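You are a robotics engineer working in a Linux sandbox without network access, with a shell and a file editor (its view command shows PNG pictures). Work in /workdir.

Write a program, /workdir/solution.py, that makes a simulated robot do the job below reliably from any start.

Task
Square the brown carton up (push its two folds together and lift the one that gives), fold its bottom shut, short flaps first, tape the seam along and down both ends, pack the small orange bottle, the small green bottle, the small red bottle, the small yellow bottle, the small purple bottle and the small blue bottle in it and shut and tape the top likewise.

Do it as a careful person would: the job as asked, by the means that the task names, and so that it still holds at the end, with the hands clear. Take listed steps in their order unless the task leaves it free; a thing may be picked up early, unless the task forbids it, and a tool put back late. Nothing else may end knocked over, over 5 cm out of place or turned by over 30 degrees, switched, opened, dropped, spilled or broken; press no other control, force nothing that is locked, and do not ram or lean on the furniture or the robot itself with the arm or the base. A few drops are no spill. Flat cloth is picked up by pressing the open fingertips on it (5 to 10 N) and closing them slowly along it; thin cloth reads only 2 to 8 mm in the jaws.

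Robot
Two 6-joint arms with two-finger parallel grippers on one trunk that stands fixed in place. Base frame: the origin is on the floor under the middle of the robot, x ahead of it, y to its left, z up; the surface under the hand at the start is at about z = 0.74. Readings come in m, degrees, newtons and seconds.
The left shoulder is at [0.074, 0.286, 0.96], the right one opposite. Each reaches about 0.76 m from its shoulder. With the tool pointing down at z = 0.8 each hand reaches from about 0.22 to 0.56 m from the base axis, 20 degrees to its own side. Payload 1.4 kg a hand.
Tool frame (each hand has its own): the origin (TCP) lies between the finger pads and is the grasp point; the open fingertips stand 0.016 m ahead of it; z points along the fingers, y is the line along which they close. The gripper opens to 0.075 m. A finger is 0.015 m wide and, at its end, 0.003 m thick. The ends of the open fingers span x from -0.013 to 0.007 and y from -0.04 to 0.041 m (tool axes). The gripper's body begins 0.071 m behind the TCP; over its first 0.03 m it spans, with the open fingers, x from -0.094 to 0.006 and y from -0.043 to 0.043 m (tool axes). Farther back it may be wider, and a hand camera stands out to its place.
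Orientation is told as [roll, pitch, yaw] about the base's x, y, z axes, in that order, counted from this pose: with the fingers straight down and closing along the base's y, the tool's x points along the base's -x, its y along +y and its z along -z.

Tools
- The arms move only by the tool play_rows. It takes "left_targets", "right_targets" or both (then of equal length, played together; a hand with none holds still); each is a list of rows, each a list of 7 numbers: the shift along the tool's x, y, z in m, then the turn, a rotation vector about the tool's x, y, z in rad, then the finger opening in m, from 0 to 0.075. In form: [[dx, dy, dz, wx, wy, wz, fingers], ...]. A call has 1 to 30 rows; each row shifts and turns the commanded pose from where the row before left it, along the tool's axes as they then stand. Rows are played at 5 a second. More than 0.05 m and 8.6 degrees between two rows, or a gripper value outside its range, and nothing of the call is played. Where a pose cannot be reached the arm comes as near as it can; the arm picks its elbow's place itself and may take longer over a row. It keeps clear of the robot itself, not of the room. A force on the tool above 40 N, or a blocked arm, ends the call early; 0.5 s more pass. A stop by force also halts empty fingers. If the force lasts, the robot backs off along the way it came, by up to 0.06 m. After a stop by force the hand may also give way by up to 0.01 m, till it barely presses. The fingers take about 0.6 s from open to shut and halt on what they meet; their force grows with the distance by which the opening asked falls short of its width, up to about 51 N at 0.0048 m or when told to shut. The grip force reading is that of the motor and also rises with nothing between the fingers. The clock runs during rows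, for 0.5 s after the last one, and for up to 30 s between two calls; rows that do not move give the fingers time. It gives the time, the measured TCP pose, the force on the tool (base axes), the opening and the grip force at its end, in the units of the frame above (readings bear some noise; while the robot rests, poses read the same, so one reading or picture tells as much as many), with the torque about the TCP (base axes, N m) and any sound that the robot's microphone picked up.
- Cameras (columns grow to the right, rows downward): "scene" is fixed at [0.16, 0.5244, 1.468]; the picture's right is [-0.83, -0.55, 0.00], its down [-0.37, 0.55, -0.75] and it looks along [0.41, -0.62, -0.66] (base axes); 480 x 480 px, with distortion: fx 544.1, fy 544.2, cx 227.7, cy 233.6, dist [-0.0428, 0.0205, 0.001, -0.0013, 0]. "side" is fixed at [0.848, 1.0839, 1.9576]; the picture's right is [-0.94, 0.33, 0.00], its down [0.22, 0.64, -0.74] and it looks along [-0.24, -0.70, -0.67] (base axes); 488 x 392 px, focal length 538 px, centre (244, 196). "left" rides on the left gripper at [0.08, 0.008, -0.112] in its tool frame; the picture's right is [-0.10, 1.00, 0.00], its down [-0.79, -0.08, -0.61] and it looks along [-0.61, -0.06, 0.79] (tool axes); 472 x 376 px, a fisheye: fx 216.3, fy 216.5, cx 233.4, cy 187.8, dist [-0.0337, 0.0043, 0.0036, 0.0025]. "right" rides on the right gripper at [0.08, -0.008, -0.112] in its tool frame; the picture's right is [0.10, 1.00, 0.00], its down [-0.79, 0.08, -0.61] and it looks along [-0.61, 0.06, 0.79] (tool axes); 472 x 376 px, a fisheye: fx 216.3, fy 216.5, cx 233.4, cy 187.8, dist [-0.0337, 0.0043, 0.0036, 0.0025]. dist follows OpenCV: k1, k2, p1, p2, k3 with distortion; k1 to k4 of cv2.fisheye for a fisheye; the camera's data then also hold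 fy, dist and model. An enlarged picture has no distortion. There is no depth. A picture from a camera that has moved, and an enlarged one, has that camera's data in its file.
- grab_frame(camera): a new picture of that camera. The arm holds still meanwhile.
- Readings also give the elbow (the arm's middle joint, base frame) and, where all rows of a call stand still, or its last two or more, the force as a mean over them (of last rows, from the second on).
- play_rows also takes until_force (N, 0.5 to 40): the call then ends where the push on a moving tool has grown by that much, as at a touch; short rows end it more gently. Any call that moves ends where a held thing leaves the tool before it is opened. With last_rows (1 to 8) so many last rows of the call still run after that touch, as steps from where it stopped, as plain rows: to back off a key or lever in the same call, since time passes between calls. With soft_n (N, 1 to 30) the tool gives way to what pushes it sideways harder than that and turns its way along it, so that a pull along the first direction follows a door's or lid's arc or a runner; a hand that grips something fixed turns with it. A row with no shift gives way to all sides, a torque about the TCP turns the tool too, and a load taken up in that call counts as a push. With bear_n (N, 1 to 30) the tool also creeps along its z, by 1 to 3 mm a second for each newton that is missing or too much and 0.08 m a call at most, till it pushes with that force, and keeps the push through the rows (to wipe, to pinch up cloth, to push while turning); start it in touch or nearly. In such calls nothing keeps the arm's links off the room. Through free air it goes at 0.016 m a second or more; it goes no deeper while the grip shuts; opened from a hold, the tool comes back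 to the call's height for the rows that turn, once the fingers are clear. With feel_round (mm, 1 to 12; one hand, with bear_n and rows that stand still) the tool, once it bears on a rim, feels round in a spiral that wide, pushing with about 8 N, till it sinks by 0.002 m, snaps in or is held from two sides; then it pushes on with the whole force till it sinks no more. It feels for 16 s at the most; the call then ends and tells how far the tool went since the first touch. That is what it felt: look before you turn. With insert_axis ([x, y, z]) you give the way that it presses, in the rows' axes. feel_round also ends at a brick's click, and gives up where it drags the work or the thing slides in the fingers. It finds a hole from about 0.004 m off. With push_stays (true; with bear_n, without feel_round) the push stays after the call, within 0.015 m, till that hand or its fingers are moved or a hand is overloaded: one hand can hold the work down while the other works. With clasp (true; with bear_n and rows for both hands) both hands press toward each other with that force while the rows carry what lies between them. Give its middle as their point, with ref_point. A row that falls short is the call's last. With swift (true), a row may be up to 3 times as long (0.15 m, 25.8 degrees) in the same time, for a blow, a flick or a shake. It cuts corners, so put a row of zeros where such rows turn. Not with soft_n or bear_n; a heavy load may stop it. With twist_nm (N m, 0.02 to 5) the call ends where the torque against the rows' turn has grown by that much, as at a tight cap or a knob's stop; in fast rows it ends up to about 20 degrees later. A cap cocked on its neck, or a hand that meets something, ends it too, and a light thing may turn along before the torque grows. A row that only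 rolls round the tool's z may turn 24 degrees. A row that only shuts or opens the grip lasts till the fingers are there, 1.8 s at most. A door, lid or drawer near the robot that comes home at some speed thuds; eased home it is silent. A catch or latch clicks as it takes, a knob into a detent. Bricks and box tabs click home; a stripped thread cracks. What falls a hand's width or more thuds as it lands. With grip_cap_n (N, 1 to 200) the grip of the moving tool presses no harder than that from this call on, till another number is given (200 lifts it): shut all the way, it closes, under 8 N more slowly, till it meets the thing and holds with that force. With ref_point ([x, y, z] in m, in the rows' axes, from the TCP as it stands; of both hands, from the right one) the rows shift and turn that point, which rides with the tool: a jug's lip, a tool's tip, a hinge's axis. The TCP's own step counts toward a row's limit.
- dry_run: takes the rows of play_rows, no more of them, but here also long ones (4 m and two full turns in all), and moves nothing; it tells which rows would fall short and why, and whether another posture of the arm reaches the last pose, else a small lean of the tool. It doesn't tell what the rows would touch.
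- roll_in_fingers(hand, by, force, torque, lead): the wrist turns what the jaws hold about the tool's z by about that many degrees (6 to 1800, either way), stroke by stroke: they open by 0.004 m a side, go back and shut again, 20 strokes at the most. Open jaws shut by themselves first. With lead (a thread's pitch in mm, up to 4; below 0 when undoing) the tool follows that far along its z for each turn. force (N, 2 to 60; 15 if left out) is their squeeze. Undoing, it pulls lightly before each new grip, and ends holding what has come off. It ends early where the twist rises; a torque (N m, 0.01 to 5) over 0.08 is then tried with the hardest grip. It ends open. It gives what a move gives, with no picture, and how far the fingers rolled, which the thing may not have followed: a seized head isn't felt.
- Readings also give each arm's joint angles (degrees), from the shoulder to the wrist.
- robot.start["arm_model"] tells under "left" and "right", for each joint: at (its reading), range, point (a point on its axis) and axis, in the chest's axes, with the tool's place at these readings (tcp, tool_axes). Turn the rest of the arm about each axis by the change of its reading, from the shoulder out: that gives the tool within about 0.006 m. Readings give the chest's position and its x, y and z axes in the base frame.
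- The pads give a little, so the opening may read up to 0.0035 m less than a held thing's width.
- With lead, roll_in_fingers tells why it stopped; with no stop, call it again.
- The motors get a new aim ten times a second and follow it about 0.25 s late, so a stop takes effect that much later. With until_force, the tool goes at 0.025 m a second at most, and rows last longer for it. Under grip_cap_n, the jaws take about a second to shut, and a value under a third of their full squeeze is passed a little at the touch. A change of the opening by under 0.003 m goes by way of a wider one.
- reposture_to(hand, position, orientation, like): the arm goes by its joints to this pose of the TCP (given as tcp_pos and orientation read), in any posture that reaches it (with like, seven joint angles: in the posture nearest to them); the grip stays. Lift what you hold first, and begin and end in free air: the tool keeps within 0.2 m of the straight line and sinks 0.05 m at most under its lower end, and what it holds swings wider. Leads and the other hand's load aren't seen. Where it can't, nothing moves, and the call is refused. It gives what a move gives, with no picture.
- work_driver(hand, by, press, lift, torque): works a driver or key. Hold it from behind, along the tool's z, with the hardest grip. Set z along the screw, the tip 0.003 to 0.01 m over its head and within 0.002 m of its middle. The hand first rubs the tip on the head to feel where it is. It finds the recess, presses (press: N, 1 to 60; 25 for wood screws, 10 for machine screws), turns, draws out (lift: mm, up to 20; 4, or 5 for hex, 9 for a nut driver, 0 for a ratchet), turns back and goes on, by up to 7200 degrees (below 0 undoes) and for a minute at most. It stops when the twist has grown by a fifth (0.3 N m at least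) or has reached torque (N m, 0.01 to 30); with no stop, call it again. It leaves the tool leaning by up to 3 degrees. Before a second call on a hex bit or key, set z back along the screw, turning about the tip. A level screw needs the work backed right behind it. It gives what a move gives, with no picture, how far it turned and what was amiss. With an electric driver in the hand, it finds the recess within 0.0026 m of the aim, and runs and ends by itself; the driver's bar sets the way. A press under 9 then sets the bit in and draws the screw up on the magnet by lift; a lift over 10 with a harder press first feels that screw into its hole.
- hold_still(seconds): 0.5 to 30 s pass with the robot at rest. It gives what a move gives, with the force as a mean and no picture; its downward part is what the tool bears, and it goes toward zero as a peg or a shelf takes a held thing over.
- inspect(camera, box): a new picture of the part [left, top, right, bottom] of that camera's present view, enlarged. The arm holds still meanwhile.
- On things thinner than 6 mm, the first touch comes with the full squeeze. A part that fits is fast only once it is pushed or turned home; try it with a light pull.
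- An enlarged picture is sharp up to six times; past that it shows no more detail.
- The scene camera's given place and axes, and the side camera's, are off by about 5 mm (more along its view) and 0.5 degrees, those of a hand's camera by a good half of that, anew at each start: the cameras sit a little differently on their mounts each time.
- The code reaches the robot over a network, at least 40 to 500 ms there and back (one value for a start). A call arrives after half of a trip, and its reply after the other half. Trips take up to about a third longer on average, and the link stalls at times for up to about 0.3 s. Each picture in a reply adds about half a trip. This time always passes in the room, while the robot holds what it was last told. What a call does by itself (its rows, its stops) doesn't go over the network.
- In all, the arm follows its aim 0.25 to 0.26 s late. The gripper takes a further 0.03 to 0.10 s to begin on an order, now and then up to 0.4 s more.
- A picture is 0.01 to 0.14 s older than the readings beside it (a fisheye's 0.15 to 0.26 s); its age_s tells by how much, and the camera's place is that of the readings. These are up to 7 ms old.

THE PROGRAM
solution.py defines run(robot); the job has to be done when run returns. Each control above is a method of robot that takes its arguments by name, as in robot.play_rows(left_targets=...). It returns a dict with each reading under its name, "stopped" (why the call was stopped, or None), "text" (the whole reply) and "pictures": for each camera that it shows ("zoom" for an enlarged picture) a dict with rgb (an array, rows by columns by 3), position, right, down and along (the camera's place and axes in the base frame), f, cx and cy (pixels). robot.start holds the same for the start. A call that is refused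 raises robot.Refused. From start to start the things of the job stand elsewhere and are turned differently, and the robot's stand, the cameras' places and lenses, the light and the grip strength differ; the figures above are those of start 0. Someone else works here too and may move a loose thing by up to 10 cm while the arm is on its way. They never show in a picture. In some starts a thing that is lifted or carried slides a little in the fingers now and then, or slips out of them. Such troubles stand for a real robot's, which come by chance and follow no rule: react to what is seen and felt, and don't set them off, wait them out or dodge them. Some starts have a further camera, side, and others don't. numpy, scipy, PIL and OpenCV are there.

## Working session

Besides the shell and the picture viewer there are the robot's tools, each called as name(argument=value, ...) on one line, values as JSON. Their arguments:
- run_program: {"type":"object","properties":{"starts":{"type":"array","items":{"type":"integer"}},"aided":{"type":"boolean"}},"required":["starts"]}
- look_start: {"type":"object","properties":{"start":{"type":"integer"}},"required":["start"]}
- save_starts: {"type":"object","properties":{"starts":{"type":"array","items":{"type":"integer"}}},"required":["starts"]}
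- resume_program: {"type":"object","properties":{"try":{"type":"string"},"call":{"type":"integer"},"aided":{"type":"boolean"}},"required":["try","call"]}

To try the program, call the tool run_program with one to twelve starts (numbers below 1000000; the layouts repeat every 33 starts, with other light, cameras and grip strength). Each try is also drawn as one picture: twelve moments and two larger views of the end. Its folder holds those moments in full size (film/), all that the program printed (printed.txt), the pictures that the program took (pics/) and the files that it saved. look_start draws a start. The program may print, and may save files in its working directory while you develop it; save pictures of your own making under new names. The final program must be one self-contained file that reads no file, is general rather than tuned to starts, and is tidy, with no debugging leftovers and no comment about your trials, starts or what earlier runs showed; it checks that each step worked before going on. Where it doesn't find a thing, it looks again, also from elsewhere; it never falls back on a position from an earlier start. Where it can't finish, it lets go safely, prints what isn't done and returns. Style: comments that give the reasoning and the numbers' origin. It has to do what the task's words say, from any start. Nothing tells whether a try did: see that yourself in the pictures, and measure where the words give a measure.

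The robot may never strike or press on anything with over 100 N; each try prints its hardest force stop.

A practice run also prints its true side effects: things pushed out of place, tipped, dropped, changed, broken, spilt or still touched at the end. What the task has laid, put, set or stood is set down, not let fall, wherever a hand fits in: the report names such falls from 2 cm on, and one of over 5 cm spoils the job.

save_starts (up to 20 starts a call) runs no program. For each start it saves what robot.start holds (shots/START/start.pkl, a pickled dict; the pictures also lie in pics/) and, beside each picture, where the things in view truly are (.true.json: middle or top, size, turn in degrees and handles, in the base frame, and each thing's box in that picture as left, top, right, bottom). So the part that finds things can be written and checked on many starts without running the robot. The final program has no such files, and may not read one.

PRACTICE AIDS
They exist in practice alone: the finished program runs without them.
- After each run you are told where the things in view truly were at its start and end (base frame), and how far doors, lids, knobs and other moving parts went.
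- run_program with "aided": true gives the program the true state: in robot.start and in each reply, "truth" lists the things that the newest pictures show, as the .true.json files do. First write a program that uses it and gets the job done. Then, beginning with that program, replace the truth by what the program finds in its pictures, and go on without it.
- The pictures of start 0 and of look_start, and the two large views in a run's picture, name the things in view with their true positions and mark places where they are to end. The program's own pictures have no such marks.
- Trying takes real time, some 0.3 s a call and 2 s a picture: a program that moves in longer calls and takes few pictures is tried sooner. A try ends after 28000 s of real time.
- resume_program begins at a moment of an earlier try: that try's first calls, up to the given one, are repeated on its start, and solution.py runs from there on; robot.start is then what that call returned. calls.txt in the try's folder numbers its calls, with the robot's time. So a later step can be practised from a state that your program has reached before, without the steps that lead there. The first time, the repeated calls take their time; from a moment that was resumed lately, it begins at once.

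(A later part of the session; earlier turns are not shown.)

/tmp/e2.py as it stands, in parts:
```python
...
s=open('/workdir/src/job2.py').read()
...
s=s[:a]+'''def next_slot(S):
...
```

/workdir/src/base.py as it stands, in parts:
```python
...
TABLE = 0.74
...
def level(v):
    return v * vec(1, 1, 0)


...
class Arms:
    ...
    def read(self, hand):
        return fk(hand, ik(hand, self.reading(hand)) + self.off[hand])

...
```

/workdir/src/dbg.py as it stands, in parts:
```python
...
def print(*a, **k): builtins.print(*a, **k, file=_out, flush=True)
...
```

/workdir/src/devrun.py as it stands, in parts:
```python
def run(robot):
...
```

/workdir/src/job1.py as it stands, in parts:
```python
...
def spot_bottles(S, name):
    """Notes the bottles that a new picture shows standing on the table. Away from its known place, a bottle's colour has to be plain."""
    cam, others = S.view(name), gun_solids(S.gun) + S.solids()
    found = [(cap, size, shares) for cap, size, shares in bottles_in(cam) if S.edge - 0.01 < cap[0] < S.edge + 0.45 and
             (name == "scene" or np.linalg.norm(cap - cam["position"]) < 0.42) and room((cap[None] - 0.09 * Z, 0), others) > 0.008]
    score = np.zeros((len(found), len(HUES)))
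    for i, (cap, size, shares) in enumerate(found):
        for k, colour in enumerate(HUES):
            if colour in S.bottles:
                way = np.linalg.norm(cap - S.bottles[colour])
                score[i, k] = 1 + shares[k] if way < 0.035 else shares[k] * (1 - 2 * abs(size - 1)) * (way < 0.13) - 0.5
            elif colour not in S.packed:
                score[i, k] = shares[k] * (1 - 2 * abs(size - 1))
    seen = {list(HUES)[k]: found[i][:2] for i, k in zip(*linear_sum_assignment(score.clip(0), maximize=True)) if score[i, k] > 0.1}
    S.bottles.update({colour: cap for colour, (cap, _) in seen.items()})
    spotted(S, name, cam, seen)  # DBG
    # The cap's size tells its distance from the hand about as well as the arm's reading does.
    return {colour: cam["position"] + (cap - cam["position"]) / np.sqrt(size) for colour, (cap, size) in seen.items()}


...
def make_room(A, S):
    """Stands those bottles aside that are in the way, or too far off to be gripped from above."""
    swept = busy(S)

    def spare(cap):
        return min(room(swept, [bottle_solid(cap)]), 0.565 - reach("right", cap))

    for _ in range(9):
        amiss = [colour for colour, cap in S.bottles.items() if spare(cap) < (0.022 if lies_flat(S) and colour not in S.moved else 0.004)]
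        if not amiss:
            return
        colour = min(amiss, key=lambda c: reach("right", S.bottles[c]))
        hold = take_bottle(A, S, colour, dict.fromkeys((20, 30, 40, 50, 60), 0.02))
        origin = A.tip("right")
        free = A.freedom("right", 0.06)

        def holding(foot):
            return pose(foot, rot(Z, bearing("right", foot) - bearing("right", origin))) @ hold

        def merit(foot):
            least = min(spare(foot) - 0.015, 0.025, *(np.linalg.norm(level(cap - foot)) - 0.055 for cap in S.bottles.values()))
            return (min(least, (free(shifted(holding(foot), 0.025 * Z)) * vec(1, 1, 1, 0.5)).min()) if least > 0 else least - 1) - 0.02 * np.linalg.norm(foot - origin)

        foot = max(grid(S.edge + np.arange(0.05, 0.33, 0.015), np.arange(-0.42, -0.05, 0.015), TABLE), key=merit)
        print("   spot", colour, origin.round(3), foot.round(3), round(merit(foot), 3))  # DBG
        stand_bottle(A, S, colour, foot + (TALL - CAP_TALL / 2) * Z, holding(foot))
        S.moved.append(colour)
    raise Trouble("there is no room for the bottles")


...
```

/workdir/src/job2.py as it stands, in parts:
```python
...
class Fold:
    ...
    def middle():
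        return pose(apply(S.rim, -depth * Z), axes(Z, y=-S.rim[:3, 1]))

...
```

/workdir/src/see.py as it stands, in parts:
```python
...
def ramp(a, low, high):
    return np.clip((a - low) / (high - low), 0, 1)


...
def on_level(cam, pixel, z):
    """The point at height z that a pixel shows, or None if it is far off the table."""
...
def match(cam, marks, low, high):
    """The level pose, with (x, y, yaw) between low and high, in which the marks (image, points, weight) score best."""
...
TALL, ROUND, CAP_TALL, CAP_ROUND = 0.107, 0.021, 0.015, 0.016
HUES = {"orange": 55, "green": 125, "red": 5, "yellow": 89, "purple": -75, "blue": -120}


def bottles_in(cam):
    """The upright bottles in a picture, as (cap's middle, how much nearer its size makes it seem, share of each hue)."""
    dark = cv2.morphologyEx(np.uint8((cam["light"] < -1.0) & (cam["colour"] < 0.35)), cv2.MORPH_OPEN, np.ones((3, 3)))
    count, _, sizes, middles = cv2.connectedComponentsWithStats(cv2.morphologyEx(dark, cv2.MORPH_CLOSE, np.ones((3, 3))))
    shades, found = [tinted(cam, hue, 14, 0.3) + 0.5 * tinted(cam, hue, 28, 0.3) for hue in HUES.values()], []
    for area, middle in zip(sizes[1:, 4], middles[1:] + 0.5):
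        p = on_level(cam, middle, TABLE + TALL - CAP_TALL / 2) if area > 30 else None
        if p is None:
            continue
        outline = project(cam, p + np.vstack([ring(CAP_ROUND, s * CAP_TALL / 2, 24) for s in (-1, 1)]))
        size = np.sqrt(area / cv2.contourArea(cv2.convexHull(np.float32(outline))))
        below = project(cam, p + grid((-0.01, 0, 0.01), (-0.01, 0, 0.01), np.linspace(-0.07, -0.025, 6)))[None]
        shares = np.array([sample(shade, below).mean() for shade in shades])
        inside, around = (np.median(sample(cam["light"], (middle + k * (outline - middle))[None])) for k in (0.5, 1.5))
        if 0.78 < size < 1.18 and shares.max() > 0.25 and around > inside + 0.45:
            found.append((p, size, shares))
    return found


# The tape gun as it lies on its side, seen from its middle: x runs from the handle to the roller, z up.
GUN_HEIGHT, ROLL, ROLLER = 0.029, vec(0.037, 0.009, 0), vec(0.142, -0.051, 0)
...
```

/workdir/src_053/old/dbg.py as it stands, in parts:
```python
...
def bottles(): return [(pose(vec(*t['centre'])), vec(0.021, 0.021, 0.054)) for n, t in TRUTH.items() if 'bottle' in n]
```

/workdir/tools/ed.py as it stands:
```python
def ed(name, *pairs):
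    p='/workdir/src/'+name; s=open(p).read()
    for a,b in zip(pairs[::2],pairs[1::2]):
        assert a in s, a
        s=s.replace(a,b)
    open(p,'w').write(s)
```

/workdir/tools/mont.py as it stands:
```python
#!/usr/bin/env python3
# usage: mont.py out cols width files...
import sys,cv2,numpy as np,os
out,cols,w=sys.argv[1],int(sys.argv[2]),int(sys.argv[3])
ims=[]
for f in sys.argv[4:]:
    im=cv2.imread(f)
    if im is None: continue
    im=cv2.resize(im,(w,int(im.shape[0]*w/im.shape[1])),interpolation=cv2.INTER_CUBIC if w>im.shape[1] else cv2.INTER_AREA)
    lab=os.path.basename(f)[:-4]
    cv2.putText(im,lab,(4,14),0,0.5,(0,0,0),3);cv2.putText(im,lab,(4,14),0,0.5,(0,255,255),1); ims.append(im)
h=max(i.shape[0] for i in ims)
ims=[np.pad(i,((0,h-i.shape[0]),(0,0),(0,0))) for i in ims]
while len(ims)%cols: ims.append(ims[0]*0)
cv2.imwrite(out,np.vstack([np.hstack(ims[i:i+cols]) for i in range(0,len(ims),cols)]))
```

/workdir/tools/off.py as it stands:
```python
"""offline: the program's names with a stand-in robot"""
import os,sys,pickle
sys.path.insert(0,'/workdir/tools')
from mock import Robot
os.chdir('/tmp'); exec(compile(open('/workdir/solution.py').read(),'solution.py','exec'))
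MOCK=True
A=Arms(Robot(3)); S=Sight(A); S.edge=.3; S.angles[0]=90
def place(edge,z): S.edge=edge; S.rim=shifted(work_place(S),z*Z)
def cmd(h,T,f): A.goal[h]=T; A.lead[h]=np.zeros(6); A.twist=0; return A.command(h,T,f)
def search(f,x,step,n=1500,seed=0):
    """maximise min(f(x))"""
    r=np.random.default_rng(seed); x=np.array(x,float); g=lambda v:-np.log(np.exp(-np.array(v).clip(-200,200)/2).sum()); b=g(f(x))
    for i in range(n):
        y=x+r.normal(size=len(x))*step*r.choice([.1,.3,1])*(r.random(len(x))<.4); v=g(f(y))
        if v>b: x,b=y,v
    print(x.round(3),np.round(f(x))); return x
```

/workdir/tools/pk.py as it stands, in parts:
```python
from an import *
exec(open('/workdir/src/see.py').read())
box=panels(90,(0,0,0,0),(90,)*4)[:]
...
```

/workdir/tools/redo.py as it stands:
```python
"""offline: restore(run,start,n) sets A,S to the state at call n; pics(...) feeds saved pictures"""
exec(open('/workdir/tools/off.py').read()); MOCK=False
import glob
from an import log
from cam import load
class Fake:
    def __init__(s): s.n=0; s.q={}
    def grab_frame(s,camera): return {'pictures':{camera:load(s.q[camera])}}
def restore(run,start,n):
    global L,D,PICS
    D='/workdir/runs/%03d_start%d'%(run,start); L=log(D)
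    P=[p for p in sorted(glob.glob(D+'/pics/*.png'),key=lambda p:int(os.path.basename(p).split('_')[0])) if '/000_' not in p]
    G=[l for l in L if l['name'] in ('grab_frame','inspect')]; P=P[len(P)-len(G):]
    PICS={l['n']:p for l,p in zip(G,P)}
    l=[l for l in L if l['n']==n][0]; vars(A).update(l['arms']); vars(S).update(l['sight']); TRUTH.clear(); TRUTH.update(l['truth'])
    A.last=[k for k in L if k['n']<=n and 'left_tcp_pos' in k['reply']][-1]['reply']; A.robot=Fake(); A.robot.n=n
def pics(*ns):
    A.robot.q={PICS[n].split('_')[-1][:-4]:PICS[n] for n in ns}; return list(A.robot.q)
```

```bash
cd /workdir/tools; cat > /tmp/p2.py <<'E'
exec(open('/workdir/tools/redo.py').read())
sel=[]
for st,n in ((5,71),(5,104),(5,57),(7,115),(7,99),(5,69)):
    restore(55,st,n); sel.append(PICS[n])
    T=A.read('right'); print(st,n,T[:3,3].round(3),round(np.degrees(np.arccos(-T[2,2]))))
print(' '.join(sel))
E
python3 - < /tmp/p2.py > /tmp/o2; head -6 /tmp/o2; cd /workdir; python3 tools/mont.py v/a.png 3 472 $(tail -1 /tmp/o2)
```

```text
5 71 [ 0.623 -0.021  0.895] 51
5 104 [ 0.631 -0.007  0.888] 60
5 57 [ 0.664 -0.161  0.901] 51
7 115 [ 0.455 -0.406  0.886] 61
7 99 [ 0.675 -0.137  0.89 ] 61
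5 69 [ 0.448 -0.339  0.892] 50
```

View /workdir/v/a.png

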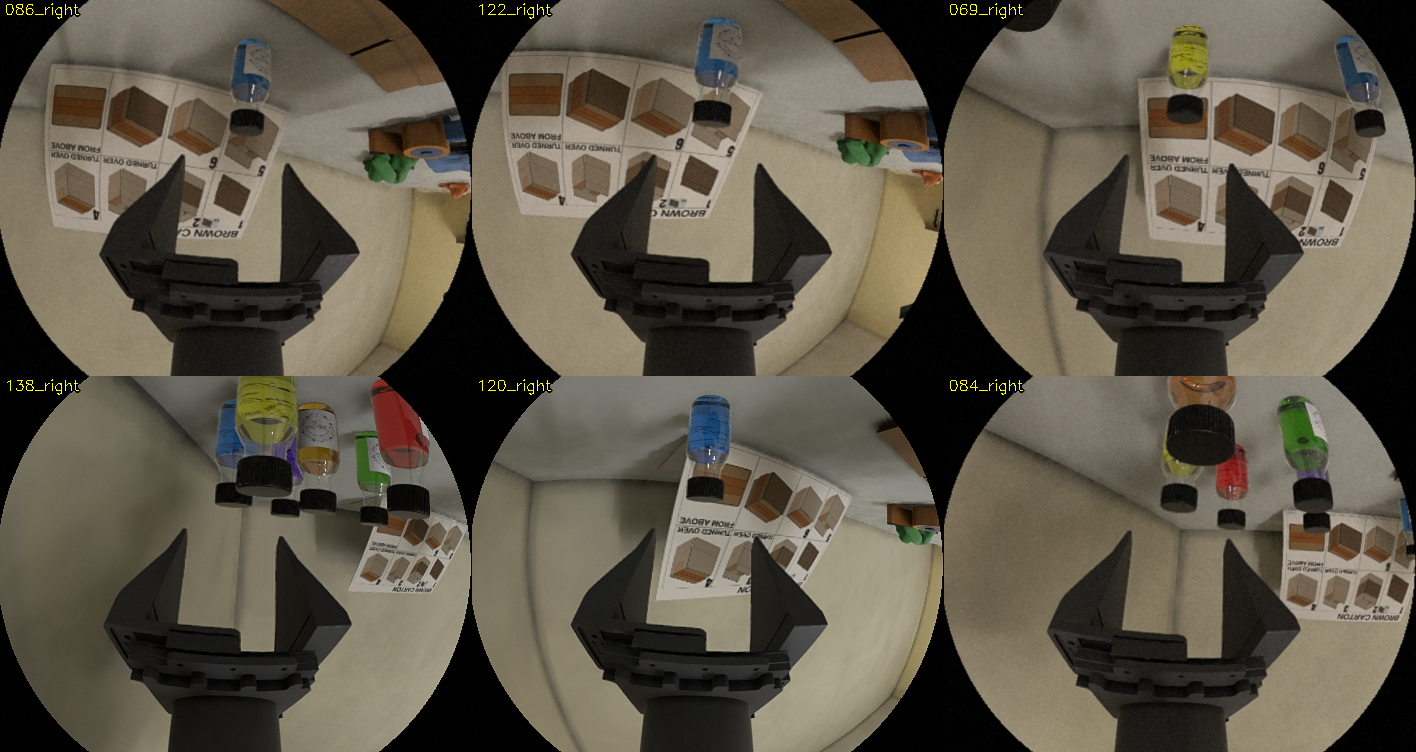

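```bash
cd /workdir/tools; cat > /tmp/e5.py <<'E'
from ed import ed
ed('see.py','''        size = np.sqrt(area / cv2.contourArea(cv2.convexHull(np.float32(outline))))
''','''        # Blur takes about a pixel off a cap. The lower the camera, the more its size has to tell its distance.
        size, eye = (np.sqrt(area) + 1.2) / np.sqrt(cv2.contourArea(cv2.convexHull(np.float32(outline)))), cam["position"]
        nearer = size ** ramp(eye[2] - p[2], 0.3, 0.03)
        p, size, outline = eye + (p - eye) / nearer, size / nearer, middle + (outline - middle) * size
''','''        if 0.78 < size < 1.18 and shares.max()''','''        if 0.85 < size < 1.2 and abs(p[2] - CAP_LEVEL) < 0.025 and shares.max()''',
'''on_level(cam, middle, TABLE + TALL - CAP_TALL / 2)''','''on_level(cam, middle, CAP_LEVEL)''',
'''HUES = {''','''CAP_LEVEL = TABLE + TALL - CAP_TALL / 2
HUES = {''',
'''how much nearer its size makes it seem''','''its seeming size over the true one''')
ed('job1.py','''    S.bottles.update({colour: cap for colour, (cap, _) in seen.items()})
''','''    S.bottles.update({colour: level(cap) + CAP_LEVEL * Z for colour, (cap, _) in seen.items()})
''','''    # The cap's size tells its distance from the hand about as well as the arm's reading does.
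    return {colour: cam["position"] + (cap - cam["position"]) / np.sqrt(size) for colour, (cap, size) in seen.items()}
''','''    return {colour: cap for colour, (cap, _) in seen.items()}
''','foot + (TALL - CAP_TALL / 2) * Z, holding(foot))','level(foot) + CAP_LEVEL * Z, holding(foot))')
E
python3 - < /tmp/e5.py; ./dev; cat > /tmp/p5.py <<'E'
exec(open('/workdir/tools/redo.py').read())
for st,ns in ((5,(13,14,17,37,55,57,69,71,73,104,108)),(7,(82,97,99,115))):
  for n in ns:
    restore(55,st,n); spot_bottles(S,pics(n)[0])
E
python3 - < /tmp/p5.py; ./o 55 7 2shut | grep -vE "spot#|refind" | sed -E 's/ \[[-0-9. ]+\]( \[[-0-9. ]+\])?$//' | cut -c1-175 | sed -n '5,75p'
```

```text
  spot#13 right o(-5 8; 0.99) g(-9 5; 1.00) r(-19 7; 1.02) p(1 2; 0.95)
  spot#14 scene r(2 1; 1.02) o(1 2; 0.98) y(1 0; 0.98) p(1 1; 1.03) b(-1 2; 1.04)
  spot#17 right r(-6 -6; 0.99) p(-6 -14; 1.00) y(-11 -15; 1.01) b(8 3; 0.95)
  spot#37 right g(-5 -8; 1.00) r(-8 -5; 0.99) p(-7 -12; 1.00) y(-4 -7; 0.98)
  spot#55 right g(-4 -3; 0.99) r(-9 0; 1.00) p(-5 -5; 0.99) y(-4 -5; 0.99)
  spot#57 right y(-12 -1; 1.00) b(6 5; 0.97)
  spot#69 right o(-7 -1; 1.00) g(-3 -2; 0.99) y(-6 -2; 0.99) r(4 -5; 0.99) p(8 -1; 0.98)
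  spot#71 right
  spot#73 scene y(3 1; 1.05) o(2 1; 1.02) g(2 5; 0.94)
  spot#104 right
  spot#108 right
  spot#82 right r(-3 -17; 1.00) o(-4 -15; 1.01) p(-6 -14; 1.01) g(-6 -16; 1.01)
  spot#97 right y(-11 -7; 1.01) r(-12 -11; 1.00) g(-10 -10; 0.99)
  spot#99 right b(1 -7; 1.00)
  spot#115 right y(-18 -14; 1.00) r(-20 -28; 1.00)
 look#249 sr q0.88 K(.473 -.021 .920; -158) 88 -1 1 -5 -2 err(-3 -3 -1; -1)
 look#254 sl q0.89 K(.473 -.020 .920; -158) 88 -2 1 -6 -3 err(-3 -3 -1; -1)
pinched #263 | l e(6 -3 7; -1 -1 0) F(-1.7 1.6 -.3) w2.4 | C [.465 .038 .859] y-156 t90 bB-6 W88 lB9
 look#266 rs q0.87 K(.483 -.018 .920; -156) 89 -2 4 -7 -2 err(-4 -3 -1; 0)
ready 1 #267 | l e(6 -3 7; -1 -1 0) F(-1.0 1.0 .3) w2.4 | r e(0 -1 -1; 0 0 0) F(-1.4 -.5 .0) w74.8 | C [.465 .037 .859] y-156 t90 bB-6 W88 lB9
 look#270 r q0.91 K(.483 -.018 .920; -156) 89 31 4 -6 -2 err(-4 -3 0; 0)
fold 26 29 [27. 29.] #270 | l e(5 -5 6; -1 -1 0) F(4.7 1.6 5.9) w2.4 | r e(0 -1 -3; 0 0 0) F(-5.1 -3.3 3.7) w74.8 | C [.465 .037 .858] y-156 t90 bB-6 W89 lB9 rB31
 look#272 r q0.85 K(.483 -.018 .920; -156) 89 62 5 -6 -2 err(-4 -2 -1; 0)
fold 57 61 [28. 27.] #272 | l e(6 -6 6; -1 -1 0) F(-2.1 3.3 .1) w2.4 | r e(-1 -3 -5; -1 1 0) F(-2.3 -2.1 4.8) w74.8 | C [.465 .036 .859] y-156 t90 bB-6 W89 lB9 rB60
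 look#274 r q0.82 K(.483 -.019 .920; -156) 89 101 5 -6 -1 err(-5 -3 -1; 0)
fold 89 98 [27. 28.] #274 | l e(8 -6 6; -1 -1 0) F(1.3 -.1 3.1) w2.4 | r e(-3 -4 -8; -1 1 0) F(-1.3 -.2 4.2) w75.2 | C [.466 .036 .858] y-156 t90 bB-6 W89 lB9 rB94
 look#277 l q0.92 K(.485 -.016 .920; -156) 88 98 3 -6 -1 err(-2 0 0; 0)
ready 2 #280 | l e(1 0 -1; 0 0 0) F(1.9 -2.2 -1.3) w75.2 | r e(-3 -4 -10; -1 1 0) F(-2.1 .2 3.6) w74.8 | C [.466 .036 .858] y-156 t90 bB-6 W89 rB100
 look#284 l q0.86 K(.478 -.020 .920; -155) 92 98 32 -6 -1 err(-3 0 -1; 0)
fold 31 14 [-17. 36.] #284 | l e(-1 4 -4; 1 1 -1) F(3.8 2.8 2.4) w75.2 | r e(-1 -3 -8; -1 1 0) F(-5.4 -2.7 2.8) w74.4 | C [.456 .031 .858] y-155 t90 bB-6 W93 lB12 rB96
 look#287 l q0.86 K(.477 -.020 .920; -155) 93 98 30 -6 -1 err(-5 -1 -1; 0)
fold 42 31 [-16. 37.] #287 | l e(5 6 0; 1 -1 0) F(6.2 1.3 3.5) w75.2 | r e(-1 -3 -8; -1 1 0) F(-3.6 -4.0 1.7) w74.4 | C [.456 .031 .858] y-155 t90 bB-6 W93 lB29 rB96
 look#290 l q0.92 K(.477 -.020 .920; -156) 93 98 36 -6 -1 err(-5 -1 -1; -1)
fold 59 36 [-17. 36.] #290 | l e(11 9 6; 1 -2 0) F(4.1 .7 5.5) w75.2 | r e(-1 -3 -8; -1 1 0) F(-3.5 -1.7 3.3) w74.8 | C [.456 .031 .858] y-155 t90 bB-6 W93 lB35 rB96
 look#293 l q0.85 K(.476 -.020 .920; -156) 91 98 44 -6 -1 err(-3 0 0; -1)
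fold 64 43 [-18. 35.] #293 | l e(9 8 6; 1 -3 1) F(3.3 1.4 6.0) w75.2 | r e(-2 -2 -8; -1 1 0) F(-1.4 -1.4 2.5) w74.8 | C [.455 .031 .858] y-155 t90 bB-6 W93 lB43 rB97
 look#296 l q0.91 K(.475 -.021 .920; -156) 89 98 56 -6 -1 err(-2 0 -1; -1)
fold 71 50 [-19. 33.] #296 | l e(9 7 4; 1 -3 0) F(1.8 1.1 6.2) w75.2 | r e(-2 -2 -8; -1 1 0) F(-2.3 -1.4 2.9) w74.8 | C [.455 .031 .858] y-155 t90 bB-6 W93 lB52 rB97
Trouble: the flap does not go down.
end #296 | l e(9 7 4; 1 -3 0) F(1.8 1.1 6.2) w75.2 | r e(-2 -2 -8; -1 1 0) F(-2.3 -1.4 2.9) w74.8 | C [.455 .031 .858] y-155 t90 bB-6 W93 lB52 rB97
 look#308 s q0.84 K(.478 -.012 .920; -150) 92 58 27 -5 -2 err(-3 -3 -1; -1)
 look#313 slr q0.91 K(.477 -.011 .920; -150) 92 60 26 -7 -2 err(-4 -2 0; -1)
 look#319 sr q0.89 K(.477 -.011 .920; -150) 92 59 26 -5 -1 err(-3 -2 -1; -1)
 look#327 slr q0.78 K(.478 -.012 .920; -150) 91 59 26 -6 -1 err(-2 -2 -1; -1)
clasped #332 | l e(3 2 3; 0 0 0) F(-4.1 5.5 2.2) w75.2 | r e(3 1 2; 0 0 0) F(4.5 -3.8 -.5) | C [.453 .039 .859] y-150 t90 bB-6 W92 rB58
rolled #336 | l e(3 0 2; 0 -1 1) F(-1.5 3.6 2.0) w75.2 | r e(2 -2 1; 0 0 0) F(3.7 -4.1 -.1) | C [.45 .04 .858] y-156 t90 bB-6 W91 rB58
 look#341 slr q0.84 K(.471 -.014 .920; -158) 91 58 26 -7 -1 err(-1 -2 -1; -1)
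 look#345 rs q0.85 K(.471 -.014 .920; -158) 91 59 27 -7 -3 err(-2 -3 0; -1)
ready 1 #347 | l e(-2 2 -4; 0 1 0) F(1.1 .4 -.2) w75.2 | r e(-1 0 0; 0 0 0) F(.1 .0 .2) w75.2 | C [.451 .041 .858] y-157 t90 bB-6 W91 lB25 rB58
 look#350 r q0.86 K(.473 -.016 .920; -158) 89 101 27 -6 -3 err(-2 -5 0; -1)
fold 87 104 [23. 26.] #350 | l e(-2 2 -4; 0 1 0) F(1.2 -.2 -1.1) w75.2 | r e(-5 -2 -9; -1 2 1) F(-2.7 -1.2 3.6) w75.2 | C [.453 .042 .858] y-157 t90 bB-6 W90 lB25 rB98
 look#352 l q0.91 K(.472 -.012 .920; -158) 88 103 25 -7 -2 err(-2 0 0; -1)
ready 2 #356 | l e(2 0 3; 0 0 0) F(-.4 .0 -.6) w75.2 | r e(-4 -2 -9; -1 2 0) F(-2.4 -1.1 4.0) w75.2 | C [.455 .043 .858] y-157 t90 bB-6 W88 lB25 rB98
 look#360 l q0.87 K(.470 -.012 .920; -158) 87 103 47 -7 -2 err(-3 -1 0; -1)
fold 53 47 [-12. 37.] #360 | l e(4 1 -2; 0 -1 0) F(3.7 .6 2.3) w75.2 | r e(-3 -1 -8; -1 2 0) F(-2.0 -1.4 2.0) w75.2 | C [.455 .043 .858] y-157 t90 bB-6 W88 lB48 rB96
 look#363 l q0.87 K(.469 -.012 .920; -159) 85 103 62 -7 -2 err(-3 -1 -1; -2)
fold 75 60 [-10. 30.] #363 | l e(13 3 2; 1 -3 1) F(.9 .1 4.4) w75.2 | r e(-3 -1 -8; -1 2 0) F(-2.0 -1.0 4.4) w75.2 | C [.455 .043 .858] y-157 t90 bB-6 W88 lB60 rB96
 look#366 l q0.89 K(.470 -.011 .920; -157) 87 103 58 -7 -2 err(-5 -1 0; 0)
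fold 88 59 [-10. 19.] #366 | l e(19 7 5; 1 -4 2) F(1.8 1.0 4.8) w75.2 | r e(-3 -1 -8; -1 2 0) F(-3.0 -.8 3.3) w75.2 | C [.455 .043 .858] y-157 t90 bB-6 W88 lB56 rB96
 look#369 l q0.87 K(.471 -.011 .920; -157) 88 103 49 -7 -2 err(-4 -1 0; 0)
fold 87 48 [-13. 11.] #369 | l e(15 7 2; 1 -3 1) F(-.4 1.7 5.0) w75.2 | r e(-3 -1 -8; -1 2 0) F(-2.2 -1.7 2.9) w75.2 | C [.455 .043 .858] y-157 t90 bB-6 W88 lB44 rB96
Trouble: the fingertip has slid off its place on the flap.
end #369 | l e(15 7 2; 1 -3 1) F(-.4 1.7 5.0) w75.2 | r e(-3 -1 -8; -1 2 0) F(-2.2 -1.7 2.9) w75.2 | C [.455 .043 .858] y-157 t90 bB-6 W88 lB44 rB96
 look#380 s q0.88 K(.472 -.012 .920; -157) 90 59 30 -6 -2 err(-3 -3 -1; -1)
 look#385 slr q0.91 K(.472 -.012 .920; -156) 89 60 33 -7 -2 err(-3 -2 -1; 0)
 look#391 sr q0.86 K(.472 -.012 .920; -156) 89 59 32 -5 -1 err(-3 -3 -1; 0)
 look#396 rs q0.85 K(.472 -.012 .920; -156) 89 59 33 -6 -1 err(-3 -3 0; 0)
ready 1 #398 | l e(-1 -3 2; 0 0 0) F(.7 .9 1.5) w75.2 | r e(-0 0 0; 0 0 0) F(.0 1.0 -2.0) w75.2 | C [.453 .043 .858] y-156 t90 bB-6 W89 lB30 rB58
 look#401 r q0.86 K(.473 -.013 .920; -156) 88 105 33 -6 -1 err(-2 -4 -1; 0)
fold 87 108 [25. 25.] #401 | l e(-1 -3 2; 0 0 0) F(.2 .2 -.3) w75.2 | r e(-6 -3 -11; -1 2 0) F(-3.1 -1.0 3.5) w75.2 | C [.454 .044 .858] y-156 t90 bB-6 W88 lB30 rB102
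 look#403 l q0.91 K(.473 -.011 .920; -156) 88 108 31 -7 -2 err(-2 -3 0; 0)
ready 2 #405 | l e(-0 0 0; 0 0 0) F(1.7 -1.1 .7) w75.2 | r e(-5 -3 -11; -1 2 0) F(-1.4 -.5 4.2) w75.2 | C [.456 .045 .858] y-156 t90 bB-6 W88 lB30 rB103
 look#409 l q0.88 K(.470 -.011 .920; -157) 85 108 63 -7 -2 err(-3 -2 0; -1)
fold 59 60 [-17. 34.] #409 | l e(2 5 -5; 1 0 0) F(4.5 .0 4.0) w75.2 | r e(-5 -3 -10; -1 2 0) F(-2.4 -1.0 3.2) w75.2 | C [.456 .045 .858] y-156 t90 bB-6 W88 lB60 rB102
 look#412 l q0.89 K(.472 -.010 .920; -157) 85 108 87 -7 -2 err(-3 -1 -1; -1)
fold 88 83 [-16. 34.] #412 | l e(4 6 -1; 1 -1 1) F(.1 -.1 5.0) w75.2 | r e(-5 -3 -10; -1 2 0) F(-2.3 -.3 3.8) w75.2 | C [.456 .045 .858] y-156 t90 bB-6 W88 lB83 rB102
 look#415 l q0.87 K(.472 -.009 .920; -156) 85 108 94 -8 -2 err(-3 -1 0; 0)
fold 95 96 [-16. 34.] #415 | l e(2 4 0; 1 -1 0) F(-.4 .0 5.3) w75.2 | r e(-5 -3 -10; -1 2 0) F(-1.3 -.9 3.2) w75.2 | C [.456 .045 .858] y-156 t90 bB-6 W88 lB93 rB102
 look#420 l q0.88 K(.474 -.008 .920; -156) 87 108 50 -8 -2 err(-3 0 0; 0)
ready 2 #423 | l e(-1 1 -1; 0 0 0) F(-1.3 -.1 -1.2) w75.2 | r e(-4 -3 -10; -1 2 0) F(-1.0 -1.1 3.5) w75.2 | C [.457 .045 .858] y-156 t90 bB-6 W87 lB48 rB102
 look#428 l q0.85 K(.473 -.009 .920; -156) 87 108 81 -8 -2 err(-4 -1 -1; 0)
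fold 78 79 [-17. 36.] #428 | l e(3 6 -4; 1 0 0) F(.3 -.6 3.2) w75.2 | r e(-4 -3 -10; -1 2 0) F(-3.0 -.8 3.3) w75.2 | C [.457 .045 .858] y-156 t90 bB-6 W87 lB79 rB101
 look#431 l q0.88 K(.474 -.009 .920; -156) 87 108 95 -8 -2 err(-3 -1 0; 0)
fold 95 96 [-18. 36.] #431 | l e(2 4 -1; 1 0 0) F(-.8 -.2 4.8) w75.2 | r e(-4 -3 -10; -1 2 0) F(-1.6 .4 3.6) w75.2 | C [.457 .045 .858] y-156 t90 bB-6 W87 lB92 rB101
 look#434 l q0.89 K(.473 -.009 .920; -156) 87 97 97 -8 -2 err(-3 -1 0; 0)
sunk 2 #434 | l e(2 5 -3; 1 0 0) F(-.5 .3 8.5) w74.8 | C [.457 .045 .858] y-156 t90 bB-6 W87 fB-3 lB96 rB95
```

```bash
cd /workdir/tools; cat > folds <<'E'
#!/usr/bin/env python3
# folds run... : each flap's course (nominal>actual along,depth)
import sys,glob,re
for r in sys.argv[1:]:
  for d in sorted(glob.glob('/workdir/runs/%03d_start*'%int(r))):
    out=''
    for l in open(d+'/out.txt'):
        if l.startswith('== ') and 'shut' in l: out+='\n'+d[-11:].strip('/s')+' '+l.split()[1]
        m=re.match(r'ready (\d)',l)
        if m: out+='\n  '+' NFRL'[int(m.group(1))]+':'
        m=re.match(r'fold (\S+) (\S+) \[ *(\S+)\. +(\S+)\.\]',l)
        if m: out+=' %s>%s(%s,%s)'%m.groups()
        if l.startswith('sunk'): out+=' sunk'+l.split()[1]
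        if l.startswith('Trouble') and out: out+=' !!'+l[9:40]
    print(re.sub(r'\n  ([FL]:)',r' | \1',out),end='')
print()
E
chmod +x folds; ./folds 53 54 55; cat > /tmp/p5.py <<'E'
exec(open('/workdir/tools/redo.py').read())
import inspect
src=open('/workdir/src/see.py').read(); src=src[src.index('def bottles_in'):src.index('# The tape gun as')]
exec(src.replace("        if 0.85 <","        print(area,middle.round(),p.round(3),round(size,2),round(nearer,2),shares.round(2),round(inside,2),round(around,2))\n        if 0.85 <"))
for st,n in ((5,71),(5,104),(7,115)):
    restore(55,st,n); spot_bottles(S,pics(n)[0])
E
python3 - < /tmp/p5.py
```

```text
  N: 30>31(27,30) 59>60(27,31) 88>91(27,33) | F: 30>18(-8,36) 46>36(-9,33) 64>61(-10,31) 89>86(-9,28) 95>92(-9,26) | F: 76>83(-8,41) 95>93(-8,40)
  R: 19>34(15,37) 51>48(13,37) 76>71(15,33) 93>98(17,35) | L: 26>26(41,38) 54>56(41,32) 84>85(40,30) 93>86(40,30)
  R: 75>91(-56,31)
  N: 28>29(26,35) 57>53(26,35) 81>81(26,35) 95>91(25,34) | F: 30>21(-7,40) 49>39(-9,39) 67>54(-9,34) 82>79(-8,30) 95>89(-9,28) | F: 75>78(-10,40) 95>92(-9,39)
  R: 25>22(15,40) 50>47(15,38) 75>82(14,40) 93>96(15,43) | L: 25>20(41,41) 48>50(40,37) 78>81(38,32) 93>86(39,31) 93>85(38,32)
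  R: 81>93(-52,32)
  N: 27>23(25,31) 51>55(26,29) 83>98(25,28) | F: 30>13(-9,39) 41>37(-10,36) 65>59(-9,33) 87>88(-9,31) | F: 74>80(-7,37) 95>97(-7,37)
  R: 13>25(14,41) 51>38(14,40) 51>41(12,39) 69>58(14,36) 86>90(17,36) | L: 26>20(43,35) 48>44(42,28) 72>74(41,24) 93>71(42,24) 93>69(42,25) 93>70(42,25) 93>69(41,25) 93>69(41,25)
  N: 27>21(25,27) 49>62(25,22) 90>129(24,24) | F: 31>15(-10,38) 43>26(-10,37) 54>45(-11,36) 73>66(-12,31) 94>81(-11,29) 95>105(-11,27) | F: 83>75(-7,41) 95>105(-7,41)
  R: 19>24(14,36) 51>31(15,35) 51>30(15,35) 51>32(15,34) 51>33(15,34) 51>33(15,33) 51>34(15,33) 51>34(15,33)
  N: 27>20(32,25) 48>64(32,20) 92>84(31,26) 95>122(30,28) | F: 30>16(-8,38) 44>35(-8,38) 63>57(-10,36) 85>80(-10,33) 95>84(-9,31) | F: 71>75(-11,36) 95>103(-11,34) | F: 84>88(-8,39)
  R: 14>20(11,36) 48>20(10,36) 48>21(10,36) 49>20(10,35) 48>20(10,35) 48>20(10,35) 48>21(10,35) 49>21(10,35)
054_start10 2shut
  N: 28>25(26,30) 53>60(26,26) 88>113(25,25) | F: 30>14(-10,36) 42>32(-10,34) 60>56(-10,29) 84>78(-10,26) 95>104(-9,25) | F: 85>91(-9,40) sunk5 sunk1
  R: 14>26(14,38) 47>35(12,37) 47>36(12,37) 64>56(13,33) 84>88(14,34) | L: 24>19(41,36) 47>44(40,31) 72>73(40,28) 93>80(39,26) 93>80(39,26)
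  R: 72>82(-58,30) 93>84(-59,30)
054_start10 5shut !!a pose was out of reach.

  N: 26>24(24,32) 52>53(24,30) 81>92(23,29) | F: 30>21(-6,39) 49>41(-6,38) 69>58(-5,36) 86>81(-5,35) 95>91(-5,35) sunk8 sunk5 sunk5 sunk5
  R: 24>14(14,37) 42>38(12,34) 47>38(12,34) 66>71(11,33) 93>89(12,34) | L: 23>17(42,39) 45>46(41,35) 74>76(39,30) 93>84(39,29) 93>84(40,30)
  R: 79>85(-55,30) 93>85(-55,30) !!a pose was out of reach.

054_start26 2shut
  N: 29>27(26,28) 55>67(26,23) 95>126(26,26) | F: 31>18(-10,39) 46>38(-10,36) 66>52(-11,33) 80>81(-11,29) 95>96(-10,28) | F: 79>77(-6,38) 95>100(-7,38) sunk4 sunk-3 sunk-1
  R: 18>21(14,32) 47>26(14,30) 47>22(14,30) 47>23(15,29) !!the flap does not go down.

  N: 95>113(26,29) | F: 89>96(-6,42) sunk1
  R: 32>40(14,32) 47>42(12,32) 70>73(15,30) 93>86(16,30) | L: 26>25(42,41) 53>54(40,37) 82>83(39,35) 93>87(39,35)
  R: 72>76(-58,28) 93>79(-57,28) !!the bottle does not go down.
 !!the bottle does not go down.
 !!the bottle does not go down.
 !!the bottle does not go down.

054_start3 2shut
  N: 27>24(27,26) 52>68(27,22) 95>131(26,25) | F: 30>11(-10,31) 39>23(-7,31) 51>28(-8,30) 56>40(-9,29) 68>56(-10,27) 84>79(-11,25) 95>109(-11,23) | F: 88>94(-9,41) sunk4 sunk-1
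  R: 18>24(15,34) 47>28(15,34) 56>-137(19,16) !!the fingertip has slid off its  !!the carton is not to be seen as
  N: 95>40(30,77) !!the fingertip has slid off its 
  N: 73>163(40,11) !!the fingertip has slid off its 
055_start26 2shut
  N: 30>26(24,29) 54>63(24,25) 91>111(24,23) | F: 31>14(-14,40) 42>35(-16,37) 63>53(-18,34) 81>82(-17,33) 95>94(-17,32) | F: 77>86(-18,38) 95>93(-17,39) sunk3
  R: 15>25(16,37) 51>55(14,32) 83>86(18,31) | L: 24>24(45,41) 52>53(44,39) 81>81(42,35) 93>87(42,34)
  R: 72>82(-58,28) 93>82(-58,28)
055_start26 5shut
  N: 28>23(28,30) 51>57(27,28) 85>94(27,27) | F: 30>18(-17,35) 46>23(-16,34) 51>29(-16,32) 57>31(-16,30) !!the flap does not go down.

  N: 85>98(23,26) | F: 39>32(-17,37) 60>47(-18,33) 75>70(-17,31) 95>95(-17,31) | F: 78>79(-14,42) 95>98(-14,42) sunk1
  R: 27>17(14,42) 45>45(13,37) 73>78(14,35) 93>88(14,37) | L: 26>20(44,43) 48>47(42,40) 75>73(40,37) 93>87(40,36)
  R: 79>82(-58,29) 93>82(-58,28)
055_start3 2shut
  N: 27>21(26,29) 49>60(26,25) 88>107(25,22) | F: 30>15(-12,38) 43>32(-17,36) 60>53(-17,34) 81>83(-16,32) 95>96(-16,31) | F: 79>85(-18,38) 95>96(-18,38) sunk3
  R: 17>26(15,37) 51>54(13,33) 82>84(17,29) 93>86(17,31) | L: 24>19(42,40) 47>50(42,36) 78>74(40,34) 93>85(40,33) 93>85(39,33)
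  R: 75>78(-57,28) 93>82(-58,28)
055_start3 5shut
  N: 25>18(24,34) 46>45(24,32) 73>75(23,32) 95>101(22,31) | F: 30>21(-15,38) 49>43(-16,35) 71>65(-15,33) 93>98(-15,33) | F: 80>80(-17,40) 95>92(-17,39) sunk2
  R: 26>23(16,43) 51>54(14,38) 82>86(19,34) | L: 25>19(43,40) 47>47(41,37) 75>74(39,34) 93>87(39,33)
  R: 78>82(-53,25) 93>82(-53,25)
055_start7 2shut
  N: 26>29(27,29) 57>61(28,27) 89>98(27,28) | F: 31>14(-17,36) 42>31(-16,37) 59>36(-17,36) 64>43(-18,35) 71>50(-19,33) !!the flap does not go down.

  N: 87>104(23,26) | F: 53>47(-12,37) 75>60(-10,30) 88>59(-10,19) 87>48(-13,11) !!the fingertip has slid off its 
  N: 87>108(25,25) | F: 59>60(-17,34) 88>83(-16,34) 95>96(-16,34) | F: 78>79(-17,36) 95>96(-18,36) sunk2
  R: 20>34(14,36) 51>59(13,33) 87>88(16,33) | L: 25>23(40,39) 51>46(39,35) 74>71(37,30) 93>82(38,30) 93>81(38,30)
  R: 75>87(-63,32) !!the strip of tape is broken or  !!a pose was out of reach.

4620 [26. 41.] [ 0.581 -0.146  0.852] 1.03 1.24 [0. 0. 0. 0. 0. 0.] -3.62 -0.11
5377 [446.  50.] [ 0.499 -0.008  0.846] 1.02 1.12 [0.   0.   0.   0.   0.02 0.  ] -3.54 -0.02
733 [247. 122.] [0.668 0.013 0.837] 0.99 0.96 [0.   0.   0.   0.   0.01 0.19] -2.2 -0.42
  spot#71 right
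4595 [26. 41.] [ 0.596 -0.126  0.832] 1.0 0.82 [0. 0. 0. 0. 0. 0.] -3.62 -0.2
5300 [446.  47.] [0.515 0.008 0.821] 0.99 0.66 [0.   0.01 0.   0.   0.02 0.01] -3.61 -0.01
728 [240. 112.] [0.678 0.02  0.833] 1.0 0.84 [0.   0.   0.   0.   0.   0.21] -2.17 -0.33
119 [401. 115.] [0.633 0.358 0.747] 0.98 0.28 [0.02 0.   0.   0.   0.   0.  ] -1.18 -1.24
  spot#104 right
4702 [26. 41.] [ 0.345 -0.467  0.831] 1.0 0.8 [0. 0. 0. 0. 0. 0.] -3.48 0.0
5271 [446.  47.] [ 0.377 -0.314  0.819] 0.99 0.62 [0. 0. 0. 0. 0. 0.] -3.45 -0.09
2116 [256. 102.] [ 0.433 -0.393  0.842] 1.0 1.08 [0.06 0.05 0.   1.2  0.02 0.  ] -1.9 -0.6
1466 [399. 127.] [ 0.437 -0.305  0.842] 1.0 1.08 [0.   0.   1.16 0.   0.   0.  ] -2.11 -0.32
1081 [306. 127.] [ 0.473 -0.36   0.846] 1.0 1.23 [0.19 0.   0.   0.33 0.26 0.  ] -2.0 -0.47
  spot#115 right y(-18 -14; 1.00) r(-20 -28; 1.00)
```

```bash
cd /workdir/tools; ./o 55 26 5shut | grep -E "^fold|^ready|Trouble" | sed -n '5,10p' | cut -c1-180; cat > /tmp/p2.py <<'E'
exec(open('/workdir/tools/redo.py').read())
sel=[]
restore(55,7,296); sel+=[PICS[n] for n in (297,298,299)]
restore(55,26,620); n=min(l['n'] for l in L if l['name']=='inspect' and l['n']>610); sel+=[PICS[k] for k in (n,n+1,n+2)]
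print(' '.join(sel))
E
python3 - < /tmp/p2.py > /tmp/o2; cd /workdir; python3 tools/mont.py v/a.png 3 560 $(tail -1 /tmp/o2)
```

```text
ready 2 #649 | l e(-0 1 1; 0 0 0) F(-.9 1.2 .3) w75.0 | r e(-4 -2 -8; -1 1 0) F(-1.6 -1.4 3.9) w74.7 | C [.402 .071 .804] y17 t90 W87 lB90 lT100
fold 30 18 [-17. 35.] #654 | l e(5 5 -6; 1 0 0) F(6.9 1.3 1.7) w75.0 | r e(-1 -1 -7; 0 1 0) F(-1.2 -2.0 3.3) w74.7 | C [.402 .071 .804] y17 t90 W87 lB90 lT98 rT15
fold 46 23 [-16. 34.] #657 | l e(13 7 0; 1 -2 1) F(6.4 3.0 4.4) w75.0 | r e(-0 -1 -7; 0 1 0) F(-2.1 -1.1 3.8) w74.7 | C [.402 .071 .804] y17 t90 W87 lB90 lT98 rT20
fold 51 29 [-16. 32.] #660 | l e(12 8 1; 1 -2 1) F(3.3 3.5 5.7) w75.0 | r e(-0 -1 -7; 0 1 0) F(-2.0 -1.4 2.5) w74.7 | C [.402 .071 .804] y17 t90 W87 lB90 lT98 rT26
fold 57 31 [-16. 30.] #663 | l e(14 7 2; 1 -3 1) F(2.7 2.7 7.0) w75.0 | r e(-0 -1 -7; 0 1 0) F(-.9 -.5 2.4) w74.7 | C [.402 .071 .804] y17 t90 W87 lB90 lT98 rT29
Trouble: the flap does not go down.
```

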